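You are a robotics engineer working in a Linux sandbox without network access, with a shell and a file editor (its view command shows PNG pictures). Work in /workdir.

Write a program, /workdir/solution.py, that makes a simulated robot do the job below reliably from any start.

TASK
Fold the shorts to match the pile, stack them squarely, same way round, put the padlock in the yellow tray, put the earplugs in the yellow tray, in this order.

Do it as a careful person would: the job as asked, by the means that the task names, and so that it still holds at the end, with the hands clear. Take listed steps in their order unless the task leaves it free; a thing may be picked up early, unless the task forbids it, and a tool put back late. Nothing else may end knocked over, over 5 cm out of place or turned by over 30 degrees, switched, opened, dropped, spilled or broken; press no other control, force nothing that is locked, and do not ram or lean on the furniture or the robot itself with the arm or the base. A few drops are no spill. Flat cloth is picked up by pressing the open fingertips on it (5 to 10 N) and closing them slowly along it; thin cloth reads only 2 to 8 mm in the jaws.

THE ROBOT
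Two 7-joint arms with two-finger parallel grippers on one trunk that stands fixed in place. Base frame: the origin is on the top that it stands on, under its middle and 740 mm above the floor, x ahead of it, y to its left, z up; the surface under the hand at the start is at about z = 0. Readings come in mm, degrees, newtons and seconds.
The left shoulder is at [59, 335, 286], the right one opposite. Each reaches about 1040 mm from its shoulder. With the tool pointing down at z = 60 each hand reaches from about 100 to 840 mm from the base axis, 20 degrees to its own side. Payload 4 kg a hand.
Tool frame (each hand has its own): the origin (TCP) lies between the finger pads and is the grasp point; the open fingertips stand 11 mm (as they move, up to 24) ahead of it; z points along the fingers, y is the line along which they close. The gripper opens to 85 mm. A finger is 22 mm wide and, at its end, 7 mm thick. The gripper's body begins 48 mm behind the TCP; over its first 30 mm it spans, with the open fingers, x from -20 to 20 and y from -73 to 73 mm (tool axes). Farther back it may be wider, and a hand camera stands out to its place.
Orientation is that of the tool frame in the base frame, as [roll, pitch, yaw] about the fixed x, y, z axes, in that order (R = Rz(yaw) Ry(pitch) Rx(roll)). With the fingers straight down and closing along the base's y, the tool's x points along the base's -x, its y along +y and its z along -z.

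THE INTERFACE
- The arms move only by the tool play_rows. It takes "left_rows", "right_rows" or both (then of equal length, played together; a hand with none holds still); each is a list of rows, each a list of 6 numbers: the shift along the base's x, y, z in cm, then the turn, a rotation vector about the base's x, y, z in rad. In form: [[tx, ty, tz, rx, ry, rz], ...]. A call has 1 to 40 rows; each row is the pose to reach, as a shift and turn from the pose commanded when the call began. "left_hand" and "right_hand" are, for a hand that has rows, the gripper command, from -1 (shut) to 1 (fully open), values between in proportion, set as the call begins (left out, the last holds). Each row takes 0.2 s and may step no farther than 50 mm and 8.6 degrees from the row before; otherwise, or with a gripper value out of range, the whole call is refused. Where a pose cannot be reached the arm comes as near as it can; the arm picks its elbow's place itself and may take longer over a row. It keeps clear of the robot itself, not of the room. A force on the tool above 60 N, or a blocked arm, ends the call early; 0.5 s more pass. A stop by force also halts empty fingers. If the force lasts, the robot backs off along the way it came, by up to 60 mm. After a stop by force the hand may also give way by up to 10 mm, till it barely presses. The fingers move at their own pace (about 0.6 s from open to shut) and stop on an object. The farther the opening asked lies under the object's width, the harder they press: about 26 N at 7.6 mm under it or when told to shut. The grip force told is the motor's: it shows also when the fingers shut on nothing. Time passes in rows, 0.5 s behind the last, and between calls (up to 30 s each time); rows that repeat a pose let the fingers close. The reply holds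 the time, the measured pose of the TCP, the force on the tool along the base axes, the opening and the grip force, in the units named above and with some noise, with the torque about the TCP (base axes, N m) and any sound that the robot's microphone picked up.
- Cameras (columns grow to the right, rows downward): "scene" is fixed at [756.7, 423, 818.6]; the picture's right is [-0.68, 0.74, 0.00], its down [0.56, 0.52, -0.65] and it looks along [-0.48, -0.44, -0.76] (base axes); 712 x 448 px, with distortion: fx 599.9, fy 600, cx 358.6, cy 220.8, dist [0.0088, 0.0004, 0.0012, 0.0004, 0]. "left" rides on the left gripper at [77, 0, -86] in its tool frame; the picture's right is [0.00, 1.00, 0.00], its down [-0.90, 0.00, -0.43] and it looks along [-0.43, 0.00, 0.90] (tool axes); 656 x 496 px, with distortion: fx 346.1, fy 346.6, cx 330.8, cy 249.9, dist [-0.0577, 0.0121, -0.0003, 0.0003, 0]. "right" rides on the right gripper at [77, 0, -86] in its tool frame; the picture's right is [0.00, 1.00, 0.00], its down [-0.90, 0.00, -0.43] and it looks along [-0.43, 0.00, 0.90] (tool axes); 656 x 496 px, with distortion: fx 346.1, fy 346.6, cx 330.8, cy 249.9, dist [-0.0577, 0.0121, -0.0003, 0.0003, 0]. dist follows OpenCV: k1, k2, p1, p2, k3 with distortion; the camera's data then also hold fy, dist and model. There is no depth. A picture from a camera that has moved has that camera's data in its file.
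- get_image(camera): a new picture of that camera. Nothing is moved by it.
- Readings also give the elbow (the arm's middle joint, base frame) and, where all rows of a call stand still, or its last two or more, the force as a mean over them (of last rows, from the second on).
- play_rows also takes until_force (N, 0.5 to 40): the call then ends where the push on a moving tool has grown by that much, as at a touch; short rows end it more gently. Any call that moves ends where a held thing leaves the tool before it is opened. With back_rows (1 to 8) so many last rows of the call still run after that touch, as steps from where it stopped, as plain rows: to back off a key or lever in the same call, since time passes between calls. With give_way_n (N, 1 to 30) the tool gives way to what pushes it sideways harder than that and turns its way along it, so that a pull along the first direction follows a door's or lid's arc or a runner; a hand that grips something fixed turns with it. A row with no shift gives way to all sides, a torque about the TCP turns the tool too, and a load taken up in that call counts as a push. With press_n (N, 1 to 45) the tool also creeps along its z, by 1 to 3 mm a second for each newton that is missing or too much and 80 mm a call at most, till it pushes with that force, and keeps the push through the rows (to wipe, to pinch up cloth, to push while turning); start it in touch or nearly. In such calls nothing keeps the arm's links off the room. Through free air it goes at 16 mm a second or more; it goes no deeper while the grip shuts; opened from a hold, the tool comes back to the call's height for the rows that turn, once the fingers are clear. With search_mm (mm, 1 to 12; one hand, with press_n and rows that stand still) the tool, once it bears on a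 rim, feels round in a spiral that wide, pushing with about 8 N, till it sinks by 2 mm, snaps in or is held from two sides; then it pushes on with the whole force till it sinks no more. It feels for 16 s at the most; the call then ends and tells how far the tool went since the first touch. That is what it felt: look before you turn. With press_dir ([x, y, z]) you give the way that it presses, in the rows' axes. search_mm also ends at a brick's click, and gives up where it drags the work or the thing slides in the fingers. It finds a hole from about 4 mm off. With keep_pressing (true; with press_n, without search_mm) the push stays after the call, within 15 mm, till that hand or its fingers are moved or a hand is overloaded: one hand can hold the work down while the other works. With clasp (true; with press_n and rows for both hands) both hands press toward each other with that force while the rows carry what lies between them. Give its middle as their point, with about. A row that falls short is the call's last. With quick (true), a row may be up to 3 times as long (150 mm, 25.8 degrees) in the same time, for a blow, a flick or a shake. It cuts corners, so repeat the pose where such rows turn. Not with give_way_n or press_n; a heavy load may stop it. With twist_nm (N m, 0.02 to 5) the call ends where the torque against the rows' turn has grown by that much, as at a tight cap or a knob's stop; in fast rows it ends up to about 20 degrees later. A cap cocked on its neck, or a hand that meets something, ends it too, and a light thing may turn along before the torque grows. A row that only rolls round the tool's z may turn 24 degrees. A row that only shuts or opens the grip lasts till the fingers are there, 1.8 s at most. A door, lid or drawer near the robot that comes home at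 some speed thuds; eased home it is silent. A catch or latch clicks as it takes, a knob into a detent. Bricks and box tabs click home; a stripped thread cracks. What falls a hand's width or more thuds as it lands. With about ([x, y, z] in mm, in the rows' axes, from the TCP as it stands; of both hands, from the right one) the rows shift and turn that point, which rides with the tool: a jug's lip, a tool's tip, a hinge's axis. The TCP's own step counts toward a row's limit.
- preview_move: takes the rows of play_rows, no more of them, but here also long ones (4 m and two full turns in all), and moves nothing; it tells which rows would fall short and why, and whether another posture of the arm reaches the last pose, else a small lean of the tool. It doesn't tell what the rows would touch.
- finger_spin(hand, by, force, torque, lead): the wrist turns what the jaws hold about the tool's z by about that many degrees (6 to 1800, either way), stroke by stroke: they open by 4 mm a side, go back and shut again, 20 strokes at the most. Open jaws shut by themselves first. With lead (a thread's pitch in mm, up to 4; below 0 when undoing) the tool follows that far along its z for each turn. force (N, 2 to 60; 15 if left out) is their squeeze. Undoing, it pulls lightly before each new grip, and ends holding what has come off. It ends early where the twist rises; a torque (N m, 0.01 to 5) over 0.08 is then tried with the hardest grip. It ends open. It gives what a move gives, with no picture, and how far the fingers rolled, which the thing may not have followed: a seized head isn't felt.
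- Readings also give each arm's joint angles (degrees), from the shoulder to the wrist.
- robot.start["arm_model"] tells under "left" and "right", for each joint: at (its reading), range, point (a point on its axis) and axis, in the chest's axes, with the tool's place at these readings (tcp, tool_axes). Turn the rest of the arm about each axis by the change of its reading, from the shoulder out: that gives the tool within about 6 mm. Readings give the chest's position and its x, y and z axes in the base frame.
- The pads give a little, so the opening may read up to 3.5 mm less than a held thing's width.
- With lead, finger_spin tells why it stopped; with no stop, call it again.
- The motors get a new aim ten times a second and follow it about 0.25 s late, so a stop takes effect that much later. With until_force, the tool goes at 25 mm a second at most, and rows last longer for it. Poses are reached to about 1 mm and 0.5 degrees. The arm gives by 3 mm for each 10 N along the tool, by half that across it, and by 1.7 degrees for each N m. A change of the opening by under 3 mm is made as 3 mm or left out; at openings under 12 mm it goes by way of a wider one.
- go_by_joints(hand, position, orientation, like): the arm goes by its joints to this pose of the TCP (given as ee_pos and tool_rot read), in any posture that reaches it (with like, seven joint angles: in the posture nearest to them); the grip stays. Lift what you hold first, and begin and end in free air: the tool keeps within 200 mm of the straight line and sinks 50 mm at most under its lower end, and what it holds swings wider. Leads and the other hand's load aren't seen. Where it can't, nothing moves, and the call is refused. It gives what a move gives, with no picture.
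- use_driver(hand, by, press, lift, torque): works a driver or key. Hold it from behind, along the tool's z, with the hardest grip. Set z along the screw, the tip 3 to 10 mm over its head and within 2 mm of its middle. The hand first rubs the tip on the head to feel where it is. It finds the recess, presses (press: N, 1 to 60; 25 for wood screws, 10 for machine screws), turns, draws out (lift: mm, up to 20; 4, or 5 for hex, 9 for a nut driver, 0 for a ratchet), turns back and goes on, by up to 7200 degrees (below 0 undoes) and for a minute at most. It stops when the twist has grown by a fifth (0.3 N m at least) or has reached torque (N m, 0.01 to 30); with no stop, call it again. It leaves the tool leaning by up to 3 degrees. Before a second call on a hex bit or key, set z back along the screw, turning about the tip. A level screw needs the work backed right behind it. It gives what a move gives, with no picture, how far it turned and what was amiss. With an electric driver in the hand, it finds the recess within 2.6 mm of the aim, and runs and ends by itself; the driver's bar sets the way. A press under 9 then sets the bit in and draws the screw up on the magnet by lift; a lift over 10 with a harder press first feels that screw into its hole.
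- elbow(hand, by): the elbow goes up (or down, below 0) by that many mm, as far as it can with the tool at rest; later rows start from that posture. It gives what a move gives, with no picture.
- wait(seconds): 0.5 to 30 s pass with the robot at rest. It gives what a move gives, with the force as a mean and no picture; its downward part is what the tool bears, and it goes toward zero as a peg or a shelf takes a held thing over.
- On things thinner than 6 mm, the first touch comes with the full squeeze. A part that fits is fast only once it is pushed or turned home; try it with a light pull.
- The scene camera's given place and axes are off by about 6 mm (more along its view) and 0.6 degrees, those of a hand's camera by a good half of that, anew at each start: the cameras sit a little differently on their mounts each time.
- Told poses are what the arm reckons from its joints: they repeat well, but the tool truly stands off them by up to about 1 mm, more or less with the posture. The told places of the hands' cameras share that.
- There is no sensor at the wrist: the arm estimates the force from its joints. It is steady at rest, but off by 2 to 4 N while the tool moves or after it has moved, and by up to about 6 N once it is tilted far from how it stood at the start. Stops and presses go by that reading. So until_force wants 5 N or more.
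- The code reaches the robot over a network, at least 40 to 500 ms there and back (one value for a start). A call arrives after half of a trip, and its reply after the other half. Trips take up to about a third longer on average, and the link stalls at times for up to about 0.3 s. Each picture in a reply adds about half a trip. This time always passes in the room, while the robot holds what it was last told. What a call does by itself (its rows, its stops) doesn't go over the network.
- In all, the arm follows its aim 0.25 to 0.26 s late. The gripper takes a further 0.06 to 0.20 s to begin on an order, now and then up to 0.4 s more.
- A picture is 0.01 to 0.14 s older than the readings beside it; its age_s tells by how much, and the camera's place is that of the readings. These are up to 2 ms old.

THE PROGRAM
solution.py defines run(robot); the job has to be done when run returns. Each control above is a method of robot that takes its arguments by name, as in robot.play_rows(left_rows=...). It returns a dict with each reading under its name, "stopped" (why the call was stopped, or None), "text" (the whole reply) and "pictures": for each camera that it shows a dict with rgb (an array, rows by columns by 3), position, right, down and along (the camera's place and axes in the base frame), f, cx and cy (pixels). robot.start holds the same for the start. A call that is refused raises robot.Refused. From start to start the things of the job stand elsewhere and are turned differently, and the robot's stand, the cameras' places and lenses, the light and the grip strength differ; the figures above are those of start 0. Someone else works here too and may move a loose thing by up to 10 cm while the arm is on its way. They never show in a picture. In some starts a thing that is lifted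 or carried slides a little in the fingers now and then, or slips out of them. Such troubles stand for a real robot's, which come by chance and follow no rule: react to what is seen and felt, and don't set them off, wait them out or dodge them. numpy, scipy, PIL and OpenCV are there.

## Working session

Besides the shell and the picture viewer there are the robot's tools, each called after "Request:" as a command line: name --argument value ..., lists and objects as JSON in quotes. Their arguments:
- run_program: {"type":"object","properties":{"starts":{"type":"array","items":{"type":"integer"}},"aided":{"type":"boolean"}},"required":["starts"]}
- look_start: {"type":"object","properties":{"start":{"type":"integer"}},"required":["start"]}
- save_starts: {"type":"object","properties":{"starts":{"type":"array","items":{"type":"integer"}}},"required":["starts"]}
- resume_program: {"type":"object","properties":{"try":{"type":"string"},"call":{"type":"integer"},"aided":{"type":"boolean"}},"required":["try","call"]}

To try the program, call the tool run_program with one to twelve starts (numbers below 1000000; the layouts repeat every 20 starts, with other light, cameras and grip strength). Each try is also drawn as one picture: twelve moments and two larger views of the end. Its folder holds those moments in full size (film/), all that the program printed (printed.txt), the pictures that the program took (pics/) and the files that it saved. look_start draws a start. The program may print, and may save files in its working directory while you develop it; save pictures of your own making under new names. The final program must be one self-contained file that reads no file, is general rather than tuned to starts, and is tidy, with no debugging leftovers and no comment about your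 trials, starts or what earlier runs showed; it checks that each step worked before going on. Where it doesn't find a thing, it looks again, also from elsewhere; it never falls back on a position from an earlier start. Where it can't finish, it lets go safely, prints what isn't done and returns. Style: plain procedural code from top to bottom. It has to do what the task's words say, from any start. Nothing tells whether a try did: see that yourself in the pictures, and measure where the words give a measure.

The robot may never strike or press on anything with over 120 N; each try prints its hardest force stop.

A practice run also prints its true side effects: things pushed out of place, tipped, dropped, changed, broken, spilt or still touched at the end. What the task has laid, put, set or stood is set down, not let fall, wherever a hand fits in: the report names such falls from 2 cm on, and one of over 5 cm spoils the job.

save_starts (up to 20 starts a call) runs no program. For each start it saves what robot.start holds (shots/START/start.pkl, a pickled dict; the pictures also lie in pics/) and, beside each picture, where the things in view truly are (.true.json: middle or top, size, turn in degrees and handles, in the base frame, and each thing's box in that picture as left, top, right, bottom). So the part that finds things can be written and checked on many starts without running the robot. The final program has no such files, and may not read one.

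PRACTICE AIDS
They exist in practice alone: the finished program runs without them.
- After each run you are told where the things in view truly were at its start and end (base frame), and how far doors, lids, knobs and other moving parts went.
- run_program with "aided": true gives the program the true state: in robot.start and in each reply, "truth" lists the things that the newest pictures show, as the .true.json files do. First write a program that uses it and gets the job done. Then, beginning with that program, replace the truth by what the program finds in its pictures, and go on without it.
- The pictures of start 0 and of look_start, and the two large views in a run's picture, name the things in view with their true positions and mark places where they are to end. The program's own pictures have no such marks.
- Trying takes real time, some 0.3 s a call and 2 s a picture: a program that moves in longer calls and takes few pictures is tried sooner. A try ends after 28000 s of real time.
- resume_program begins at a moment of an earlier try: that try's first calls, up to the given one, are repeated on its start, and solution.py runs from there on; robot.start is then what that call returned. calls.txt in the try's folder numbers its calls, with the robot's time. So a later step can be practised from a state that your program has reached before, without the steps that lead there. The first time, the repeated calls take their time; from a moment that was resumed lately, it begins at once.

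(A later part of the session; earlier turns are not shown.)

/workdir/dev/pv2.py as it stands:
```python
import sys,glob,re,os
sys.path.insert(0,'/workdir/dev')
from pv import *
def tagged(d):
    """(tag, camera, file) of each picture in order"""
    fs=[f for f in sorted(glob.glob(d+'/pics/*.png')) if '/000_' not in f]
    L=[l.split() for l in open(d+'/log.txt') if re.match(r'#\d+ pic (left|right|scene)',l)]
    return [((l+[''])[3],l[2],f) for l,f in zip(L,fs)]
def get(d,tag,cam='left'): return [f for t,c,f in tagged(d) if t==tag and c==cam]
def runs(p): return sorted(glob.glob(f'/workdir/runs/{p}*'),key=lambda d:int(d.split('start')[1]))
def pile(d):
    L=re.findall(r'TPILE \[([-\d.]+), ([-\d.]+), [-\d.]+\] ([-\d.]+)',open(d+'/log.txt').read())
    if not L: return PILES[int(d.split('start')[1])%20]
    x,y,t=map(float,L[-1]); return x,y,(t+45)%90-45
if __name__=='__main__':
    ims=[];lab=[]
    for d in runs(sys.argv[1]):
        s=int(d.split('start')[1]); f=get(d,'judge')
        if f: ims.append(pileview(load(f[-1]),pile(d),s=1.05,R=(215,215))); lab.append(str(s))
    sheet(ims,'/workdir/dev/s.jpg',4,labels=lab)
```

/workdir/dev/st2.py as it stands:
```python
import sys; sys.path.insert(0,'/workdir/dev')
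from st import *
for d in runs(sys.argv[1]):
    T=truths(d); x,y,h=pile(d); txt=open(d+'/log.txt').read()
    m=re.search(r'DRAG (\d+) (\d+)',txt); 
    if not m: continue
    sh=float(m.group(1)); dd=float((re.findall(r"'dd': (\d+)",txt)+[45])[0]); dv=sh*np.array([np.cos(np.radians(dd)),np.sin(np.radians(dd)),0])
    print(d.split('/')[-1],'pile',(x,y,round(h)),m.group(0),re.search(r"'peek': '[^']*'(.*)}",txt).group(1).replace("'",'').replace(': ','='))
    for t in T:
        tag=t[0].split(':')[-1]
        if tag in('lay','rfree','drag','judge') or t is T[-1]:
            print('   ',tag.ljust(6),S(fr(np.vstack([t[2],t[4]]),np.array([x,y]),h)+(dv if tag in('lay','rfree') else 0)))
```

```bash
cd /workdir && ls runs | tail -15 && python3 dev/pv2.py 022; python3 dev/st2.py 022; grep -E "CALIB|STACK|HALF|REFUSED" runs/022_*/log.txt | cut -c1-220
```

```text
021_start77
021_start78
021_start79
022_start104
022_start108
022_start124
022_start63
022_start64
022_start67
022_start68
022_start75
022_start76
022_start77
022_start78
022_start79
022_start63 pile (394.0, 731.0, -21) DRAG 65 216 
    lay    [[-42,132,33],[-58,152,26],[-143,50,10],[-141,18,21],[-128,-144,2]]
    rfree  [[-39,134,33],[-54,153,26],[-141,55,8],[-139,24,21],[-131,-141,2]]
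    drag   [[-44,127,33],[-59,146,30],[-148,56,36],[-140,29,51],[-157,-140,42]]
           [[-45,127,33],[-59,148,29],[-148,56,36],[-140,29,51],[-157,-140,42]]
022_start64 pile (464.0, 675.0, 1) DRAG 45 260 
    lay    [[-45,143,33],[-63,158,8],[-130,48,20],[-139,28,45],[-123,-147,24]]
    rfree  [[-44,144,33],[-61,159,7],[-129,49,20],[-138,29,44],[-123,-146,20]]
    drag   [[-53,133,33],[-75,152,14],[-134,42,35],[-138,21,56],[-136,-153,35]]
           [[-53,134,33],[-73,155,13],[-134,42,35],[-138,22,55],[-136,-153,35]]
022_start67 pile (339.0, 824.0, 17) DRAG 155 212 
    lay    [[-31,148,22],[-40,163,6],[-123,36,3],[-128,28,21],[-100,-149,9]]
    rfree  [[-31,147,23],[-39,163,8],[-122,37,4],[-125,29,22],[-103,-149,9]]
    drag   [[-42,125,33],[-62,145,29],[-135,28,33],[-127,22,56],[-128,-161,47]]
           [[-42,127,33],[-62,146,29],[-135,28,33],[-114,40,54],[-127,-144,55]]
022_start68 pile (387.0, 636.0, -2) DRAG 0 260 
    lay    [[-36,135,33],[-55,156,27],[-138,32,32],[-133,28,54],[-129,-159,41]]
    rfree  [[-34,137,33],[-54,157,26],[-137,34,33],[-132,29,54],[-127,-158,39]]
    drag   [[-34,137,33],[-54,158,27],[-137,34,33],[-131,29,54],[-127,-158,39]]
           [[-34,137,33],[-55,158,26],[-136,35,33],[-131,30,54],[-127,-158,40]]
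022_start75 pile (432.0, 794.0, 5) DRAG 145 259 
    lay    [[-43,152,28],[-70,144,3],[-124,33,4],[-131,27,21],[-117,-155,12]]
    rfree  [[-41,153,28],[-68,144,3],[-123,33,4],[-131,27,21],[-118,-155,10]]
    drag   [[-48,141,35],[-85,133,29],[-139,21,36],[-133,21,55],[-123,-165,47]]
           [[-47,141,35],[-84,134,28],[-138,22,36],[-132,22,54],[-122,-164,47]]
022_start76 pile (393.0, 810.0, 8) DRAG 150 227 
    lay    [[-38,153,18],[-56,157,8],[-122,37,4],[-131,14,22],[-115,-152,3]]
    rfree  [[-37,152,18],[-55,158,7],[-122,37,4],[-131,14,23],[-115,-152,2]]
    drag   [[-51,131,33],[-73,145,36],[-131,26,36],[-130,6,56],[-115,-170,37]]
           [[-51,132,33],[-72,145,35],[-130,26,36],[-129,8,57],[-114,-168,39]]
022_start77 pile (438.0, 729.0, 21) DRAG 115 260 
    lay    [[-50,132,29],[-67,161,24],[-133,46,5],[-141,18,19],[-134,-149,3]]
    rfree  [[-48,133,30],[-64,163,25],[-133,47,4],[-141,19,19],[-135,-147,2]]
    drag   [[-51,124,33],[-70,156,30],[-147,44,36],[-143,19,54],[-147,-154,41]]
           [[-50,125,33],[-69,157,30],[-147,44,36],[-142,20,55],[-146,-153,42]]
022_start78 pile (385.0, 834.0, 12) DRAG 170 225 
    lay    [[-29,153,20],[-47,166,11],[-136,39,6],[-133,19,27],[-124,-152,7]]
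    rfree  [[-28,154,20],[-47,167,10],[-136,40,6],[-132,19,28],[-124,-152,6]]
    drag   [[-40,138,33],[-62,159,32],[-145,39,36],[-134,23,60],[-140,-152,47]]
           [[-40,139,33],[-61,161,32],[-144,40,36],[-132,29,60],[-138,-149,48]]
022_start79 pile (393.0, 801.0, 5) DRAG 135 227 
    lay    [[-39,150,23],[-51,154,2],[-127,43,4],[-129,25,16],[-122,-150,2]]
    rfree  [[-39,150,23],[-50,154,2],[-126,44,4],[-129,25,17],[-123,-148,2]]
    drag   [[-52,130,33],[-77,143,17],[-142,33,36],[-132,20,49],[-125,-163,38]]
           [[-52,131,33],[-76,144,16],[-141,34,36],[-120,37,50],[-126,-152,49]]
022_start104 pile (464.0, 675.0, 1) DRAG 40 260 
    lay    [[-45,136,33],[-70,151,28],[-139,23,19],[-137,10,43],[-112,-164,13]]
    rfree  [[-43,137,33],[-68,152,25],[-139,24,22],[-135,12,45],[-113,-162,12]]
    drag   [[-51,129,33],[-74,147,28],[-144,23,35],[-137,10,49],[-124,-171,40]]
           [[-51,130,33],[-74,147,27],[-144,24,35],[-137,11,49],[-124,-170,40]]
022_start108 pile (387.0, 636.0, -2) DRAG 0 260 
    lay    [[-36,145,33],[-59,167,30],[-132,20,36],[-134,17,54],[-120,-165,48]]
    rfree  [[-35,146,33],[-57,168,30],[-130,21,36],[-134,18,53],[-119,-164,47]]
    drag   [[-35,146,33],[-57,168,30],[-130,21,36],[-133,18,53],[-119,-164,47]]
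           [[-35,146,33],[-57,168,29],[-130,21,36],[-134,18,52],[-119,-164,47]]
022_start124 pile (464.0, 675.0, 2) DRAG 40 260 
    lay    [[-36,136,34],[-67,140,19],[-141,39,21],[-138,27,46],[-130,-153,31]]
    rfree  [[-36,137,34],[-66,141,18],[-141,40,22],[-138,27,47],[-130,-153,27]]
    drag   [[-46,126,34],[-74,134,25],[-145,38,38],[-137,25,55],[-143,-154,44]]
           [[-47,127,33],[-75,135,24],[-145,39,39],[-136,28,54],[-142,-152,46]]
runs/022_start104/log.txt:CALIB left [7.4 3.3]
runs/022_start104/log.txt:HALF [127.6 130. ] 0.2 0.515 [-17. -10.] 237 326.0
runs/022_start104/log.txt:STACK -5.0 11.0 -19.0 -1.0
runs/022_start104/log.txt:CALIB right [ 1.  -1.5]
runs/022_start108/log.txt:CALIB left [1.1 0.6]
runs/022_start108/log.txt:HALF [123.3  95.5] -0.2 0.5 [-3. -0.] 229 314.0
runs/022_start108/log.txt:STACK -5.0 14.0 -13.0 10.0
runs/022_start108/log.txt:CALIB right [ 2.3 -4.3]
runs/022_start124/log.txt:CALIB left [-2.4  0.3]
runs/022_start124/log.txt:HALF [127.2 139.7] -0.2 0.507 [-7. -0.] 231 320.0
runs/022_start124/log.txt:STACK -9.0 11.0 -4.0 0.0
runs/022_start124/log.txt:CALIB right [2.3 3.3]
runs/022_start63/log.txt:CALIB left [ 4.3 -0.5]
runs/022_start63/log.txt:HALF [138.  189.8] 0.0 0.514 [-4. -4.] 237 318.0
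runs/022_start63/log.txt:STACK -21.0 5.0 -6.0 -0.0
runs/022_start63/log.txt:CALIB right [-0.5  3. ]
runs/022_start64/log.txt:CALIB left [-5.6 -2.2]
runs/022_start64/log.txt:HALF [121.4 141.4] -0.2 0.503 [-3. 12.] 223 322.0
runs/022_start64/log.txt:STACK -7.0 7.0 -1.0 2.0
runs/022_start64/log.txt:CALIB right [7.8 0.8]
runs/022_start67/log.txt:CALIB left [4.4 4.4]
runs/022_start67/log.txt:HALF [128.  293.8] -0.0 0.5 [-6. -8.] 233 318.0
runs/022_start67/log.txt:STACK -2.0 19.0 -4.0 -2.0
runs/022_start67/log.txt:CALIB right [-1.2  1.2]
runs/022_start68/log.txt:CALIB left [-2.2  4.5]
runs/022_start68/log.txt:HALF [125.2  88.6] -0.2 0.508 [-13. -10.] 235 322.0
runs/022_start68/log.txt:STACK -5.0 18.0 -5.0 3.0
runs/022_start68/log.txt:CALIB right [-0.2 -3.7]
runs/022_start75/log.txt:CALIB left [-0.9 -1. ]
runs/022_start75/log.txt:HALF [121.2 292.7] -0.2 0.495 [-1.  6.] 225 318.0
runs/022_start75/log.txt:STACK -1.0 18.0 -14.0 -2.0
runs/022_start75/log.txt:CALIB right [4.2 0.8]
runs/022_start76/log.txt:CALIB left [-2.7 -2.8]
runs/022_start76/log.txt:HALF [125.1 294.6] -0.1 0.5 [-0.  4.] 227 317.0
runs/022_start76/log.txt:STACK 3.0 19.0 -15.0 -0.0
runs/022_start76/log.txt:CALIB right [5.5 0.5]
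runs/022_start77/log.txt:CALIB left [-2.3 -5.8]
runs/022_start77/log.txt:HALF [130.1 187.5] -0.1 0.515 [-2. -2.] 239 323.0
runs/022_start77/log.txt:STACK -14.0 8.0 -7.0 2.0
runs/022_start77/log.txt:CALIB right [1.8 0.8]
runs/022_start78/log.txt:CALIB left [ 1.  -1.2]
runs/022_start78/log.txt:HALF [131. 289.] -0.1 0.504 [-4. -0.] 233 321.0
runs/022_start78/log.txt:STACK -7.0 11.0 1.0 6.0
runs/022_start78/log.txt:CALIB right [3. 4.]
runs/022_start79/log.txt:CALIB left [0.6 4.2]
runs/022_start79/log.txt:HALF [125.3 287. ] -0.2 0.5 [-13.  -6.] 233 324.0
runs/022_start79/log.txt:STACK -5.0 18.0 -1.0 -2.0
runs/022_start79/log.txt:CALIB right [ 2.5 -4.5]
```

```bash
cd /workdir && wc -l dev/main.py && sed -n 1,330p dev/main.py
```

```text
774 dev/main.py
"""Fold the shorts and stack them on the pile, then put the padlock and the earplugs in the yellow tray.

The shorts are folded right half over left with a hand on each corner. Both hands then pinch
them across the middle, lift them so that they hang double, and lay them down legs first.
The left hand draws them the rest of the way onto the pile.

Lengths are in mm and angles in degrees, in the base frame.
A pose is [x, y, z of the shut fingertips, yaw, lean of the fingers toward +x, lean toward +y].
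A frame is (origin, heading). A garment's frame has a from the waist toward the legs, b to the left.
"""
import cv2
import numpy as np
from scipy.spatial.transform import Rotation

HANDS = ("left", "right")
SHOULDER = {"left": np.array([60, 335, 286]), "right": np.array([60, -335, 286])}
FINGERS_DOWN = Rotation.from_euler("xyz", [180, 0, 180], degrees=True)
TIP = 23                    # shut fingertips ahead of the TCP
CAMERA = [77, 0, -86]       # hand camera in the tool frame
WRIST = 310                 # wrist behind the TCP
WRIST_SPAN = (300, 715)     # distances from shoulder to wrist at which an arm moves well
OPEN = 85
DOWN = [0, 0, -1]

PILE_TOP = 32
LOW = PILE_TOP + 14         # height at which the cross fold is let go
INSET = 38                  # from the lengthwise fold to the right hand's pinch at the cross fold
SLACK = 18                  # how much the hands close in while they carry the shorts
TRAY = {"hues": [(38, 75)], "size": (150, 115), "height": 25}
TRAY_FLOOR = 4
THINGS = {"padlock": {"hues": [(-25, 6)], "size": (38, 30), "height": 17},      # its red body
          "earplugs": {"hues": [(8, 36), (8, 75)], "size": (55, 36), "height": 20}}  # orange, yellowish in glare
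SHACKLE = 35                # how far it stands out from the padlock's body
CARRY = 48                  # height at which a thing just clears the tray's rim


# ---------------------------------------------------------------- geometry

def unit(heading):
    return np.array([np.cos(np.radians(heading)), np.sin(np.radians(heading))])


def heading_of(vector):
    return np.degrees(np.arctan2(vector[1], vector[0]))


def wrap(angle, period=360):
    return (angle + period / 2) % period - period / 2


def to_base(frame, a, b):
    origin, heading = frame
    return origin + a * unit(heading) + b * unit(heading + 90)


def to_frame(frame, points):
    origin, heading = frame
    return (points - origin) @ unit(heading), (points - origin) @ unit(heading + 90)


def pose(xy, z, yaw, lean=(0, 0)):
    return np.array([*xy, z, yaw, *lean], float)


def shifted(q, xy=(0, 0), z=0):
    return q + pose(xy, z, 0)


def lean_rotation(lean):
    return Rotation.from_rotvec(np.radians([lean[1], -lean[0], 0]))


def tool_of(q):
    """TCP position and rotation of a pose."""
    rotation = lean_rotation(q[4:]) * Rotation.from_euler("z", q[3], degrees=True) * FINGERS_DOWN
    return q[:3] - rotation.apply([0, 0, TIP]), rotation


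def wrist_of(hand, q):
    """The wrist as seen from the shoulder."""
    position, rotation = tool_of(q)
    return position - rotation.apply([0, 0, WRIST]) - SHOULDER[hand]


def span(hand, q):
    return np.linalg.norm(wrist_of(hand, q))


def reachable(hand, q, toward=None, most=70):
    """The pose with as much more lean, along the given heading, as the arm needs to get there."""
    if toward is None:
        toward = heading_of(q[:2] - SHOULDER[hand][:2])
    more = pose((0, 0), 0, 0, unit(toward)) * (1 if span(hand, q) > WRIST_SPAN[0] else -1)
    for _ in range(most):
        if WRIST_SPAN[0] <= span(hand, q) <= WRIST_SPAN[1]:
            break
        q = q + more
    return q


# ---------------------------------------------------------------- motion

def measured_tool(bot, hand):
    reply = bot["reply"]
    return np.array(reply[hand + "_ee_pos"], float), Rotation.from_euler("xyz", reply[hand + "_tool_rot"], degrees=True)


def where(bot, hand):
    position, rotation = measured_tool(bot, hand)
    along = rotation.apply([0, 0, 1])
    lean = unit(heading_of(along)) * np.degrees(np.arccos(np.clip(-along[2], -1, 1)))
    yaw = (lean_rotation(lean).inv() * rotation * FINGERS_DOWN.inv()).as_euler("zyx", degrees=True)[0]
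    return np.array([*(position + TIP * along), yaw, *lean])


def opening(bot, hand):
    return bot["reply"][hand + "_opening"]


def play(bot, rows, grip, **options):
    """One call of play_rows; grip is an opening in mm. Returns why it stopped, or None."""
    for hand in rows:
        options[hand + "_rows"] = np.array(rows[hand], float).tolist()
        if grip is not None:
            options[hand + "_hand"] = float(np.clip(2 * grip / OPEN - 1, -1, 1))
    bot["reply"] = bot["robot"].play_rows(**options)
    note(bot, list(rows))  #DBG
    return bot["reply"]["stopped"]


def stay(bot, hands, rows, grip=None, **options):
    return play(bot, {hand: np.zeros((rows, 6)) for hand in hands}, grip, **options)


def last_joint(bot, hand, q, turn):
    """About what the last joint, counted like the yaw, will read at q if the hand turns by so much."""
    swing = heading_of(wrist_of(hand, q)) - heading_of(wrist_of(hand, where(bot, hand)))
    return bot["reply"][hand + "_joint angles"][6] * (-1 if hand == "left" else 1) + turn - swing


def move(bot, ways, step=45, grip=None, **options):
    """Lead each hand in ways through its poses, all in step. Returns why it stopped, or None."""
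    ways = {hand: np.array(way, ndmin=2) for hand, way in ways.items()}
    for hand, way in ways.items():
        way[:, 3] = np.unwrap(way[:, 3], period=360)
        start = where(bot, hand)
        turn = wrap(way[0, 3] - start[3])
        if abs(turn) > 20:
            turn = min(turn, turn - 360, turn + 360, key=lambda by: abs(last_joint(bot, hand, way[0], by)))
        start[3] = way[0, 3] - turn
        ways[hand] = np.vstack([start, way])
    legs = np.abs([np.diff(way, axis=0) for way in ways.values()])
    length = np.linalg.norm(legs[..., :3], axis=2) + TIP * np.radians(np.linalg.norm(legs[..., 4:], axis=2))
    counts = np.ceil(np.maximum(length / step, np.linalg.norm(legs[..., 3:], axis=2) / 6.8).max(axis=0) + 1e-6)
    marks = [(leg, k / count) for leg, count in enumerate(counts) for k in range(1, int(count) + 1)]
    for first in range(0, len(marks), 40):
        rows = {}
        for hand, way in ways.items():
            here, facing = measured_tool(bot, hand)
            tools = [tool_of(way[leg] + part * (way[leg + 1] - way[leg])) for leg, part in marks[first:first + 40]]
            rows[hand] = [[*(position - here) / 10, *(rotation * facing.inv()).as_rotvec()] for position, rotation in tools]
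        stopped = play(bot, rows, grip, **options)
        if stopped:
            return stopped
    return None


def travel(bot, ways, step=45, grip=None):
    """A move that has to run to its end."""
    stopped = move(bot, ways, step, grip)
    if stopped:
        raise RuntimeError("a move was stopped: " + str(stopped))


def take_posture(bot, hand, q):
    """Go to the pose by the joints, with the elbow up and toward the hand. Later moves keep to that posture."""
    position, rotation = tool_of(q)
    bearing, side = heading_of(wrist_of(hand, q)), -1 if hand == "left" else 1
    like = [side * bearing, 30, 0, 90, 0, 60, side * wrap(q[3] - 180 - bearing)]
    try:
        bot["reply"] = bot["robot"].go_by_joints(hand=hand, position=position.tolist(), like=np.array(like).tolist(),
                                                 orientation=rotation.as_euler("xyz", degrees=True).tolist())
        note(bot, [hand])  #DBG
    except bot["robot"].Refused:
        log("REFUSED", hand)  #DBG
        travel(bot, {hand: q})


# ---------------------------------------------------------------- pictures

def snap(bot, hand):
    """A picture from the hand's camera, with its place corrected as far as its error is known."""
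    bot["reply"] = {**bot["reply"], **bot["robot"].get_image(camera=hand)}
    note_picture(bot, hand)  #DBG
    picture = bot["reply"]["pictures"][hand]
    error = to_base((0, where(bot, hand)[3] - 180), *bot["camera_error"][hand])
    return {**picture, "position": picture["position"] - np.append(error, 0)}


def calibrate(bot, hand, first, second):
    """Learn how far the camera is off, from where one thing seemed to lie when seen with a yaw of 180 and of 270."""
    error = np.linalg.solve([[1, 1], [-1, 1]], first - second)
    log("CALIB", hand, error.round(1))  #DBG
    if np.linalg.norm(error) < 20:
        bot["camera_error"][hand] += error


def grid_around(centre, half, step):
    ticks = np.arange(-half, half + step / 2, step)
    return np.dstack(np.meshgrid(centre[0] + ticks, centre[1] + ticks, indexing="ij"))


def top_view(picture, grid, height):
    """A hand camera's colours at the grid's points on a level plane, and which of them it sees clear of the fingers."""
    rays = np.dstack([grid, np.full(grid.shape[:2], height)]) - picture["position"]
    depth = np.maximum(rays @ picture["along"], 1e-3)
    x = np.clip(rays @ picture["right"] / depth, -1.3, 1.3)
    y = np.clip(rays @ picture["down"] / depth, -1.3, 1.3)
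    k1, k2, p1, p2, k3 = picture.get("dist", np.zeros(5))
    r2 = x * x + y * y
    scale = 1 + r2 * (k1 + r2 * (k2 + r2 * k3))
    column = (x * scale + 2 * p1 * x * y + p2 * (r2 + 2 * x * x)) * picture["f"] + picture["cx"]
    row = (y * scale + 2 * p2 * x * y + p1 * (r2 + 2 * y * y)) * picture.get("fy", picture["f"]) + picture["cy"]
    rgb = cv2.GaussianBlur(np.asarray(picture["rgb"], np.float32), (0, 0), 0.8)
    seen = (column > 1) & (column < rgb.shape[1] - 2) & (row > 1) & (y < np.where(np.abs(x) < 0.19, 0.35, 0.09))
    return cv2.remap(rgb, column.astype(np.float32), row.astype(np.float32), cv2.INTER_LINEAR), seen


def disc(radius):
    return cv2.getStructuringElement(cv2.MORPH_ELLIPSE, (2 * radius + 1, 2 * radius + 1))


def blobs(mask, least):
    count, labels, stats, _ = cv2.connectedComponentsWithStats(mask.astype(np.uint8), connectivity=4)
    return [labels == i for i in range(1, count) if stats[i, cv2.CC_STAT_AREA] >= least]


def all_seen(blob, seen):
    return bool(seen[cv2.dilate(blob.astype(np.uint8), disc(3)) > 0].all())


def is_cloth(colours):
    red, blue = colours[..., 0], colours[..., 2]
    return (blue - red) > 0.1 * (blue + red + 30)


def garments(pictures, centre, height):
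    """The garments in these pictures: the points of each, and whether it is seen whole."""
    grid = grid_around(centre, 560, 2)
    views = [top_view(picture, grid, height) for picture in pictures]
    cloth = np.any([is_cloth(colours) & seen for colours, seen in views], axis=0) & (grid[..., 0] > 0)
    seen = np.any([seen for _, seen in views], axis=0)
    cloth = cv2.morphologyEx(cloth.astype(np.uint8), cv2.MORPH_CLOSE, disc(1)) > 0
    # garments that touch are told apart by their broad cores
    depth = cv2.distanceTransform((cloth | ~seen).astype(np.uint8), cv2.DIST_L2, 5)
    cores, distances = np.zeros_like(cloth), []
    for radius in (40, 28, 20, 12):
        for core in blobs(cloth & (depth > radius), 30):
            if not (core & cores).any():
                cores |= core
                distances.append(cv2.distanceTransform((~core).astype(np.uint8), cv2.DIST_L2, 5) - radius)
    found = []
    for distance in distances:
        for blob in blobs(cloth & (distance < 30) & (distance <= np.min(distances, axis=0)), 2000):
            found.append((grid[blob], all_seen(blob, seen)))
    return found


def view_pose(hand, xy, height, yaw, lean):
    """The pose that brings the hand's camera to that height over xy, or as near as the arm reaches."""
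    q = pose(xy, height, yaw, lean * unit(yaw + 180))
    position, rotation = tool_of(q)
    offset = q[:3] - position - rotation.apply(CAMERA)
    q = shifted(q, offset[:2], offset[2])
    for _ in range(150):
        if span(hand, q) <= WRIST_SPAN[1]:
            break
        q = shifted(q, -5 * unit(heading_of(wrist_of(hand, q))))
    return q


def survey(bot, hand, spot, yaw, height):
    """Two pictures that together show a wide stretch of the table round the spot."""
    over = spot + 0.2 * height * unit(yaw + 180)
    over[0] = np.clip(over[0], 400, 600)
    pictures = []
    for lean in (16, -10):
        travel(bot, {hand: view_pose(hand, over, height, yaw, lean)}, grip=OPEN)
        pictures.append(snap(bot, hand))
    return pictures


def find_garment(bot, name, guess, height, yaw, y_range):
    """The points of the largest garment within y_range, looked for till it is seen whole."""
    spot = np.array(guess, float)
    for elsewhere in ([0, 150], [0, -150], [80, 0], [0, 0]):
        found = garments(survey(bot, "left", spot, yaw, 450), spot, height)
        found = [(points, whole) for points, whole in found if y_range[0] < points[:, 1].mean() < y_range[1]]
        if not found:
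            spot = np.add(guess, elsewhere)
            continue
        points, whole = max(found, key=lambda garment: len(garment[0]))
        if whole:
            return points
        spot = (points.min(axis=0) + points.max(axis=0)) / 2
    raise RuntimeError(f"could not get a clear view of the {name}")


def lowest(along, across, stations):
    """The least value of across at each station of along."""
    return np.array([across[np.abs(along - station) < 3].min(initial=1e4) for station in stations])


def measure_flat(points):
    """Frame, length, and half widths at waist and hem of the shorts as they lie open."""
    waist, hem = [np.array([points[np.argmax(points @ [end, side])] for side in (-1, 1)]) for end in (-1, 1)]
    axis = hem.mean(axis=0) - waist.mean(axis=0)
    half = {"waist": np.linalg.norm(waist[1] - waist[0]) / 2, "hem": np.linalg.norm(hem[1] - hem[0]) / 2}
    if half["waist"] > half["hem"] or abs(heading_of(axis)) > 25:
        raise RuntimeError("the shorts do not lie open with their waist toward the robot")
    return (waist.mean(axis=0), heading_of(axis)), np.linalg.norm(axis), half


def measure_folded(points):
    """Frame of a folded garment, with its origin where the lengthwise fold meets the waist; its length and width."""
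    heading = wrap(cv2.minAreaRect(points.astype(np.float32))[2], 90)
    along, across = np.arange(20, 230, 10), np.arange(20, 160, 10)
    for _ in range(3):
        a, b = to_frame((0, heading), points)
        rise = lowest(a - a.min(), b, along)
```

```bash
cd /workdir && sed -n 330,780p dev/main.py
```

```text
        rise = lowest(a - a.min(), b, along)
        heading += np.degrees(np.arctan(np.median(rise[10:] - rise[:-10]) / 100))
    a, b = to_frame((0, heading), points)
    side = np.median(lowest(a - a.min(), b, along))
    waist = np.median(lowest(b - side, a, across))
    end = -np.median(lowest(b - side, -a, across + 50))
    return (to_base((0, heading), waist, side), heading), end - waist, b.max() - side


def edge_near_corner(picture, frame, a, b, end):
    """From close by: the place on the right edge, 20 mm from the corner near a, b. end is 1 at the hem, -1 at the waist."""
    grid = grid_around(to_base(frame, a, b), 70, 1)
    found = blobs(is_cloth(top_view(picture, grid, 5)[0]), 1000)
    if not found:
        return None
    along, across = to_frame(frame, grid[max(found, key=np.sum)])
    station = along[np.argmax(end * along - across)] - 20 * end
    edge = np.array([station, lowest(along, across, [station])[0]])
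    return edge if np.linalg.norm(edge - [a, b]) < 30 else None


def table_colour(picture):
    pixels = np.asarray(picture["rgb"], np.float32)[:250:4, ::4].reshape(-1, 3)
    pale = pixels[pixels.min(axis=1) >= 0.65 * pixels.max(axis=1)]
    return np.median(pale[pale.sum(axis=1) >= np.percentile(pale.sum(axis=1), 60)], axis=0)


def colour_masks(picture, grid, kind):
    """Where the picture shows each of the kind's hues, what it sees at all, and its brightness against the table's."""
    colours, seen = top_view(picture, grid, kind["height"])
    hue, saturation, value = cv2.split(cv2.cvtColor(colours / table_colour(picture), cv2.COLOR_RGB2HSV))
    vivid = (saturation > 0.25) & (value > 0.15) & seen
    if kind is THINGS["earplugs"]:
        # red blurs into orange where it borders on yellow
        red = vivid & (saturation > 0.4) & (np.abs(wrap(hue)) < 6)
        vivid &= cv2.dilate(cv2.erode(red.astype(np.uint8), disc(2)), disc(7)) == 0
    masks = [vivid & (low < wrap(hue)) & (wrap(hue) < high) for low, high in kind["hues"]]
    return [cv2.morphologyEx(mask.astype(np.uint8), cv2.MORPH_CLOSE, disc(2)) for mask in masks], seen, value


def spot_thing(picture, centre, half, kind):
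    """The patch of the kind's colour that is nearest to its size, as a dict, or None."""
    grid = grid_around(centre, half, 1)
    masks, seen, value = colour_masks(picture, grid, kind)
    found = []
    for blob in [blob for mask in masks for blob in blobs(mask, 120)]:
        hull = cv2.convexHull(grid[blob].astype(np.float32))
        middle, size, heading = cv2.minAreaRect(hull)
        fill = cv2.contourArea(hull) / max(size[0] * size[1], 1)
        if size[0] < size[1]:
            size, heading = size[::-1], heading + 90
        found.append({"body": np.array(middle), "frame": (np.array(middle), heading), "size": np.array(size),
                      "whole": all_seen(blob, seen),
                      "misfit": np.abs(np.subtract(size, kind["size"])).max() + 40 * max(0.92 - fill, 0)})
    thing = min(found, key=lambda thing: thing["misfit"], default=None)
    if thing and kind is THINGS["padlock"]:
        # its frame takes in the shackle, a dark stretch between paler flanks, and points along it
        middle, heading = thing["frame"]
        shade = {}
        for turn in (0, 90, 180, 270):
            a, b = to_frame((middle, heading + turn), grid)
            stretch, flanks = [np.where(seen, value, 1)[(a > 21) & (a < 46) & (np.abs(np.abs(b) - off) < 4)] for off in (10, 20)]
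            shade[turn] = np.percentile(stretch, 40) / max(np.percentile(flanks, 40), 0.05)
        turn = min(shade, key=shade.get)
        thing["frame"] = (middle + SHACKLE / 2 * unit(heading + turn), heading + turn)
        thing["size"] = thing["size"][::-1 if turn % 180 else 1] + [SHACKLE, 0]
    return thing


def close_look(bot, kind, spot, height, yaw):
    """Look straight down on the thing near the spot, following it till it is seen whole. None if it is not there."""
    for aside in (0, 0, 40, -40):
        over = spot + 0.1 * height * unit(yaw + 180) + aside * unit(yaw + 90)
        travel(bot, {"right": view_pose("right", over, height, yaw, 0)}, grip=OPEN)
        thing = spot_thing(snap(bot, "right"), spot, 0.8 * height, kind)
        if thing is None:
            return None
        near = np.linalg.norm(thing["body"] - spot) < 0.15 * height
        if near and thing["whole"] and thing["misfit"] < 0.05 * kind["size"][0] + 5:
            break
        spot = thing["body"]
    return thing if thing["whole"] and thing["misfit"] < 30 else None


def find_thing(bot, name, kind, guess=None):
    """Find a coloured thing with the right hand's camera: at the guess if there is one, else all over its side."""
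    height = 300 if kind is TRAY else 230
    thing = None if guess is None else close_look(bot, kind, guess, height, 180)
    for spot in np.array([[460, -200], [460, 100], [460, -360], [300, -100]], float):
        if thing:
            break
        pictures = survey(bot, "right", spot, 180, 400)
        found = [spot_thing(picture, spot, 400, kind) for picture in pictures]
        for rough in sorted(filter(None, found), key=lambda thing: thing["misfit"]):
            thing = thing or close_look(bot, kind, rough["body"], height, 180)
    if not thing:
        raise RuntimeError(f"could not find the {name}")
    return thing


# ---------------------------------------------------------------- the shorts

def pinch(bot, spots, width, force):
    """Press the open fingertips on the spots and shut them along the cloth. Tells whether both hands hold some."""
    travel(bot, {hand: shifted(q, z=16 - 0.15 * width) for hand, q in spots.items()}, step=30, grip=width)
    stay(bot, HANDS, 6, press_n=force, press_dir=DOWN)
    if stay(bot, HANDS, 2, grip=0, press_n=force, press_dir=DOWN):
        stay(bot, HANDS, 1, grip=0)
    peek(bot, "closed")  #DBG
    if min(opening(bot, hand) for hand in HANDS) > 1:
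        return True
    stay(bot, HANDS, 1, grip=width)
    travel(bot, {hand: shifted(q, z=100) for hand, q in spots.items()})
    return False


def pinch_right_edge(bot, frame, length, half):
    """The left hand takes the right edge at the hem, the right hand at the waist; one finger stands beside the cloth."""
    width, beside = 66, {"left": 5, "right": 8}
    heading = frame[1]
    edges = {"left": (length - 20, -half["hem"]), "right": (20, -half["waist"])}

    def spot(hand, z):
        a, b = edges[hand]
        q = pose(to_base(frame, a, b - beside[hand] + width / 2), z, heading + 180, 6 * unit(heading + 90))
        return reachable(hand, q, heading)

    travel(bot, {hand: spot(hand, 100) for hand in HANDS}, grip=width)
    for hand, end in (("left", 1), ("right", -1)):
        edges[hand] = edge_near_corner(snap(bot, hand), frame, *edges[hand], end)
        if edges[hand] is None:
            return False
        log("EDGE", hand, to_base(frame, *edges[hand]).round(1))  #DBG
    return pinch(bot, {hand: spot(hand, 0) for hand in HANDS}, width, 8)


def swing_over(bot, frame, length, half):
    """Carry the pinched edge over in an arc, lay it just inside the left edge, and let go."""
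    heading = frame[1]
    left = unit(heading + 90)
    starts = {hand: where(bot, hand) for hand in HANDS}
    ends = {"left": pose(to_base(frame, length - V["ha"], half["hem"] - V["hb"]), 14, heading + 180, -25 * left),
            "right": pose(to_base(frame, V["wa"], half["waist"] - V["wb"]), 14, heading + 180, -20 * unit(heading))}
    ends["right"] = reachable("right", ends["right"], heading + 90)
    radius = {hand: (ends[hand] - starts[hand])[:2] @ left / 2 for hand in HANDS}
    ways = {hand: [] for hand in HANDS}
    for hand in HANDS:
        starts[hand][3] = heading + 180
        for across in radius["left"] * np.r_[np.linspace(-0.97, 0.9, 26), 0.95, 0.98, 1]:
            across = np.clip(across, -radius[hand], radius[hand])
            part = (across / radius[hand] + 1) / 2
            q = starts[hand] + part * (ends[hand] - starts[hand])
            q[2] = 10 + 4 * part + 0.5 * (radius[hand] - abs(across)) + 0.45 * np.sqrt(radius[hand] ** 2 - across ** 2)
            slack = (15 if hand == "right" else -5) * np.sin(np.pi * part)
            ways[hand].append(shifted(q, slack * unit(heading)))
    travel(bot, ways, step=30)
    peek(bot, "laid")  #DBG
    stay(bot, HANDS, 1, grip=24)
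    travel(bot, {hand: [reachable(hand, shifted(ends[hand], aside * left, up), heading + 90) for aside, up in ((15, 14), (20, 60))]
                 for hand in HANDS}, step=12)


def fold_lengthwise(bot):
    """Fold the right half over the left. Returns the frame, half width and area that the shorts had."""
    guess = np.array([400, where(bot, "left")[1]])
    found = garments([bot["reply"]["pictures"][hand] for hand in HANDS], guess, 5)
    if found:
        guess[1] = np.vstack([points for points, _ in found])[:, 1].mean()
    clear = view_pose("right", [530, max(guess[1] - 450, SHOULDER["right"][1])], 380, 180, 0)
    take_posture(bot, "right", clear)
    take_posture(bot, "left", view_pose("left", guess + [90, 0], 450, 180, 16))
    for _ in range(3):
        flat = find_garment(bot, "shorts", guess, 5, 180, (-400, 500))
        frame, length, half = measure_flat(flat)
        log("FLAT", frame[0].round(1), round(frame[1], 1), round(length), {k: round(v) for k, v in half.items()}, len(flat) * 4)  #DBG
        if pinch_right_edge(bot, frame, length, half):
            break
        travel(bot, {"right": [shifted(where(bot, "right"), z=100), clear]})
        guess = flat.mean(axis=0)
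    else:
        raise RuntimeError("could not pinch the edge of the shorts")
    swing_over(bot, frame, length, half)
    travel(bot, {"left": pose(to_base(frame, 320, 200), 260, 180), "right": pose(to_base(frame, 200, -150), 150, 225, (0, 10))},
           grip=OPEN)
    return frame, half["hem"], len(flat)


def right_bearing(xy):
    """The heading along which the right hand leans to reach far across."""
    return heading_of(xy - SHOULDER["right"][:2]) + 8


def both_hands(frame, z, gap):
    """Poses that hold the cross fold: the right hand at the frame's origin, the left one gap to the left of it."""
    origin, heading = frame
    return {"right": reachable("right", pose(origin, z, heading + 270), right_bearing(origin)),
            "left": reachable("left", pose(to_base(frame, 0, gap), z, heading + 270))}


def carry(bot, stations, gap, step):
    """Lead both hands through stations of (place of the right hand, heading, height)."""
    poses = [both_hands((origin, heading), z, gap) for origin, heading, z in stations]
    travel(bot, {hand: [q[hand] for q in poses] for hand in HANDS}, step=step)


def find_halved(bot, frame, area, yaw):
    """The points of the shorts after the lengthwise fold."""
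    points = find_garment(bot, "shorts", to_base(frame, 240, 150), 8, yaw, (-400, frame[0][1] + 300))
    if not 0.45 < len(points) / area < 0.62:
        raise RuntimeError("the lengthwise fold did not come out")
    return points


def find_pile(bot, frame, width):
    """Frame, length and width of the pile, which lies to the left of the shorts and is as wide as half of them."""
    guess = to_base(frame, 270, 510)
    for _ in range(3):
        points = find_garment(bot, "pile", guess, PILE_TOP - 7, 270, (frame[0][1] + 330, 1300))
        pile = measure_folded(points)
        log("PILE", pile[0][0].round(1), *np.round([pile[0][1], *pile[1:]], 1), len(points) * 4)  #DBG
        if abs(pile[2] - width) < 30:
            return pile
        guess = points.mean(axis=0) - [0, 50]
    raise RuntimeError("could not make out the pile")


def pinch_cross_fold(bot, frame, area, fold):
    """Pinch the halved shorts so far from the waist.

    Returns the frame at the right hand, and from there the distances to the left hand and to the middle of the shorts.
    """
    for _ in range(3):
        a, b = to_frame(frame, find_halved(bot, frame, area, 270))
        waist = np.median(lowest(b, a, np.arange(20, 160, 10)))
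        edge = lowest(a, b, waist + np.array([25, fold - 45]))
        gap = -lowest(a, -b, [waist + fold - 35])[0] - 45 - edge[1] - INSET
        log("HALF", to_base(frame, waist, edge[0]).round(1), round(frame[1], 1), round(len(a) / area, 3), edge.round(), round(gap + INSET), (b.max() - edge.min()).round())  #DBG
        held = to_base(frame, waist + fold, edge[1] + INSET), frame[1]
        travel(bot, both_hands(held, 100, gap), grip=OPEN)
        if pinch(bot, both_hands(held, 0, gap), OPEN, 10):
            return held, gap, (edge.min() + b.max()) / 2 - edge[1] - INSET
        travel(bot, {"right": pose(to_base(frame, 200, -150), 150, 225, (0, 10))})
    raise RuntimeError("could not pinch the shorts at the cross fold")


def way_down(landing, heading, fold):
    """The right hand's stations from hanging to landing. They draw the legs out under the fold, a little to the left."""
    ahead, left = unit(heading), unit(heading + 90)
    run_up = min(260, (landing[0] - 190) / ahead[0])
    stations = [(landing - run_up * ahead, heading, fold)]
    for part in np.linspace(0, 1, 11):
        back, aside = run_up + part * (15 - run_up), np.interp(part, [0, 0.3, 1], [0, V["sk"], 0])
        stations.append((landing - back * ahead + aside * left, heading, np.interp(part, [0, 1], [fold - V["tc"], LOW + 4])))
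    return stations + [(landing, heading, LOW)]


def lay_on_pile(bot, held, gap, fold, goal):
    """Lift the shorts by the cross fold and lay them down, legs underneath, with the right hand's pinch at the goal frame."""
    heading = goal[1]
    ahead, left = unit(heading), unit(heading + 90)

    # the right arm lays its end down as near to the goal as it reaches
    for short in range(0, 500, 5):
        stations = way_down(goal[0] - short * unit(heading + 45), heading, fold)
        if all(span("right", pose(xy, z, 0, 68 * unit(right_bearing(xy)))) <= WRIST_SPAN[1] for xy, _, z in stations):
            break
    log("DRAG", short, round(np.linalg.norm(stations[0][0] - stations[-1][0])))  #DBG
    carry(bot, [(to_base(held, -back, 0), held[1], z) for back, z in ((0, 60), (40, 170), (80, fold))], gap - 3, 25)
    peek(bot, "hang")  #DBG
    carry(bot, stations[:1], gap - SLACK, 25)
    stay(bot, HANDS, 3)
    peek(bot, "over")  #DBG
    carry(bot, stations[1:], gap - SLACK, 20)
    peek(bot, "lay")  #DBG
    here = where(bot, "right")
    stay(bot, ["right"], 1, grip=44)
    travel(bot, {"right": [shifted(here, 14 * ahead, 10), shifted(here, 14 * ahead - 30 * left, 70)]}, step=15)
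    travel(bot, {"right": pose((450, held[0][1] - 140), 250, 225, (0, 10))}, grip=OPEN)
    peek(bot, "rfree")  #DBG

    # the left hand draws them the rest of the way, and a little farther as they trail behind it
    trail = min(short / 100, 1)
    end = reachable("left", pose(to_base(goal, V["tu"] * trail, gap - SLACK + V["tv"] * trail), LOW, heading + 270))
    travel(bot, {"left": end}, step=12)
    peek(bot, "drag")  #DBG
    stay(bot, ["left"], 1, grip=30)
    travel(bot, {"left": [reachable("left", shifted(end, 35 * ahead, z)) for z in (22, 70)]}, step=15)


def press_cross_fold(bot, pile, length, width):
    """Press the fold flat with the open fingertips."""
    for part in (0.67, 0.22):
        on = reachable("left", pose(to_base(pile, length - 15, part * width), PILE_TOP + 12, pile[1] + 180))
        above = reachable("left", shifted(on, z=70))
        travel(bot, {"left": [above, on]}, step=35, grip=OPEN)
        stay(bot, ["left"], 6, press_n=12, press_dir=DOWN)
        move(bot, {"left": above}, step=35)


def fold_and_stack(bot, frame, half_width, area):
    """Fold the halved shorts to the pile's length and lay them squarely on it."""
    calibrate(bot, "left", *[find_halved(bot, frame, area, yaw).mean(axis=0) for yaw in (180, 270)])
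    pile, length, width = find_pile(bot, frame, half_width)
    fold = length + V["fa"]
    held, gap, middle = pinch_cross_fold(bot, frame, area, fold)
    lay_on_pile(bot, held, gap, fold, (to_base(pile, length - V["ga"], width / 2 - middle + SLACK + V["gb"]), pile[1]))
    press_cross_fold(bot, pile, length, width)
    stack = find_garment(bot, "stack", to_base(pile, length / 2, width / 2), PILE_TOP + 5, 270, (frame[0][1] + 250, 1300))
    a, b = to_frame(pile, stack)
    log("STACK", *np.round([a.min(), a.max() - length, b.min(), b.max() - width]))  #DBG
    judge(bot, pile, length)  #DBG
    if max(-a.min(), a.max() - length, -b.min(), b.max() - width) > 45:
        raise RuntimeError("the shorts do not lie squarely on the pile")


# ---------------------------------------------------------------- the small things

def yaw_near(heading):
    """Of the two yaws that are alike for a grip, the one that leaves the camera on the side away from the robot."""
    return 190 + wrap(heading - 190, 180)


def outside(tray, points):
    """How far the points lie outside the tray's rim."""
    a, b = to_frame(tray["frame"], points)
    return np.maximum(np.abs(a) - TRAY["size"][0] / 2, np.abs(b) - TRAY["size"][1] / 2)


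def choose_grip(thing, tray, blocked):
    """Pose and width of a grip across the thing, or along it if the fingers have no room for that."""
    middle, heading = thing["frame"]
    across = pose(thing["body"], 3, yaw_near(heading)), thing["size"][1]
    along = pose(middle, 3, yaw_near(heading + 90)), thing["size"][0]
    room = []
    for q, width in (across, along):
        fingers = np.array([to_base((q[:2], q[3]), a, b * (width / 2 + 16)) for a in (-11, 11) for b in (-1, 1)])
        room.append(np.abs(outside(tray, fingers)).min())
    log("ROOM", np.round(room), blocked)  #DBG
    return along if (room[0] < min(3, room[1])) != blocked else across


def let_go(bot, width):
    stay(bot, ["right"], 1, grip=width)
    here = where(bot, "right")
    travel(bot, {"right": shifted(here, z=110 - here[2])}, step=25)


def tray_is_at(picture, tray):
    """Whether the yellow in this picture still matches the tray's known place."""
    grid = grid_around(tray["frame"][0], 200, 1)
    masks, seen, _ = colour_masks(picture, grid, TRAY)
    yellow = max(blobs(masks[0], 500), key=np.sum, default=np.zeros_like(seen))
    beyond = outside(tray, grid)
    log("TRAYAT", (yellow.sum() / max((seen & (beyond < 0)).sum(), 1)).round(2), ((yellow & (beyond > 10)).sum() / max(yellow.sum(), 1)).round(3))  #DBG
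    return yellow.sum() > 0.25 * (seen & (beyond < 0)).sum() and (yellow & (beyond > 10)).sum() < 0.03 * yellow.sum()


def take_to_tray(bot, thing, grasp, tray, side):
    """Carry the gripped thing just over the rim and set it down across one half of the tray."""
    heading = thing["frame"][1]
    long_way = 45 + wrap(tray["frame"][1] - 45, 180)
    yaw = yaw_near(grasp[3] + long_way + 90 - heading)
    slot = tray["frame"][0] + 28 * side * unit(long_way), heading + yaw - grasp[3]
    place = pose(to_base(slot, *to_frame(thing["frame"], grasp[:2])), TRAY_FLOOR + grasp[2], yaw)
    if move(bot, {"right": shifted(grasp, z=CARRY - grasp[2])}, step=15):
        return
    if move(bot, {"right": shifted(place, z=CARRY - place[2])}, step=25):
        return
    if not tray_is_at(snap(bot, "right"), tray):
        # it goes back to where it lay, so that the tray can be looked for
        place = grasp
        if move(bot, {"right": shifted(grasp, z=CARRY - grasp[2])}, step=25):
            return
    move(bot, {"right": place}, step=8, until_force=8)


def find_tray(bot):
    """The tray's place. A second look at it, with the hand turned, calibrates the camera."""
    first = find_thing(bot, "tray", TRAY)
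    second = close_look(bot, TRAY, first["body"], 300, 270)
    if second:
        calibrate(bot, "right", first["body"], second["body"])
    return first["body"]


def put_in_tray(bot, name, tray_spot, side):
    """Put the thing in the tray's half away from the robot or to its left (side 1), or in the other half (side -1)."""
    kind = THINGS[name]
    guess, blocked = None, False
    for _ in range(8):
        tray = find_thing(bot, "tray", TRAY, tray_spot)
        thing = find_thing(bot, name, kind, guess)
        tray_spot, guess = tray["body"], thing["body"]
        log("THING", name, guess.round(1), round(thing["frame"][1]), thing["size"].round(), round(thing["misfit"]), "TRAY", tray_spot.round(1), round(tray["frame"][1]), tray["size"].round())  #DBG
        if outside(tray, thing["body"]) < -14:
            return
        grasp, width = choose_grip(thing, tray, blocked)
        travel(bot, {"right": [shifted(grasp, z=100), shifted(grasp, z=45)]}, grip=min(width + 18, OPEN))
        again = spot_thing(snap(bot, "right"), guess, 100, kind)
        log("AGAIN", again and (again["body"] - guess).round(1), again and again["size"].round())  #DBG
        if again is None or np.linalg.norm(again["body"] - guess) > 15:
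            continue
        if move(bot, {"right": grasp}, step=10, until_force=8):
            blocked = not blocked
            let_go(bot, None)
            continue
        stay(bot, ["right"], 1, grip=0)
        if abs(opening(bot, "right") - width) < 10:
            take_to_tray(bot, thing, grasp, tray, side)
            guess = where(bot, "right")[:2]
        let_go(bot, min(width + 12, OPEN))
    raise RuntimeError(f"could not get the {name} into the tray")


# ---------------------------------------------------------------- the job

def stand_down(bot):
    """Set down whatever the hands hold, let go and lift them clear."""
    poses = {hand: where(bot, hand) for hand in HANDS}
    holding = [hand for hand in HANDS if opening(bot, hand) > 1 and bot["reply"][hand + "_gripper_force"] > 8]
    if holding:
        move(bot, {hand: shifted(poses[hand], z=8 - poses[hand][2]) for hand in holding}, step=15, until_force=8)
        for hand in holding:
            stay(bot, [hand], 1, grip=min(opening(bot, hand) + 20, OPEN))
    for hand in HANDS:
        here = where(bot, hand)
        move(bot, {hand: reachable(hand, shifted(here, z=max(180 - here[2], 0)))}, step=25)


def run(robot):
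    bot = {"robot": robot, "reply": robot.start, "camera_error": {hand: np.zeros(2) for hand in HANDS}}
    begin(bot)  #DBG
    to_do = ["fold the shorts and stack them", "put the padlock in the tray", "put the earplugs in the tray"]
    try:
        fold_and_stack(bot, *fold_lengthwise(bot))
        if V.get("clothonly"): return  #DBG
        to_do.pop(0)
        tray_spot = find_tray(bot)
        put_in_tray(bot, "padlock", tray_spot, 1)
        to_do.pop(0)
        put_in_tray(bot, "earplugs", tray_spot, -1)
        print("Done.")
    except (RuntimeError, robot.Refused) as trouble:
        print(f"Stopped: {trouble}. Not done: {'; '.join(to_do)}.")
        stand_down(bot)
```

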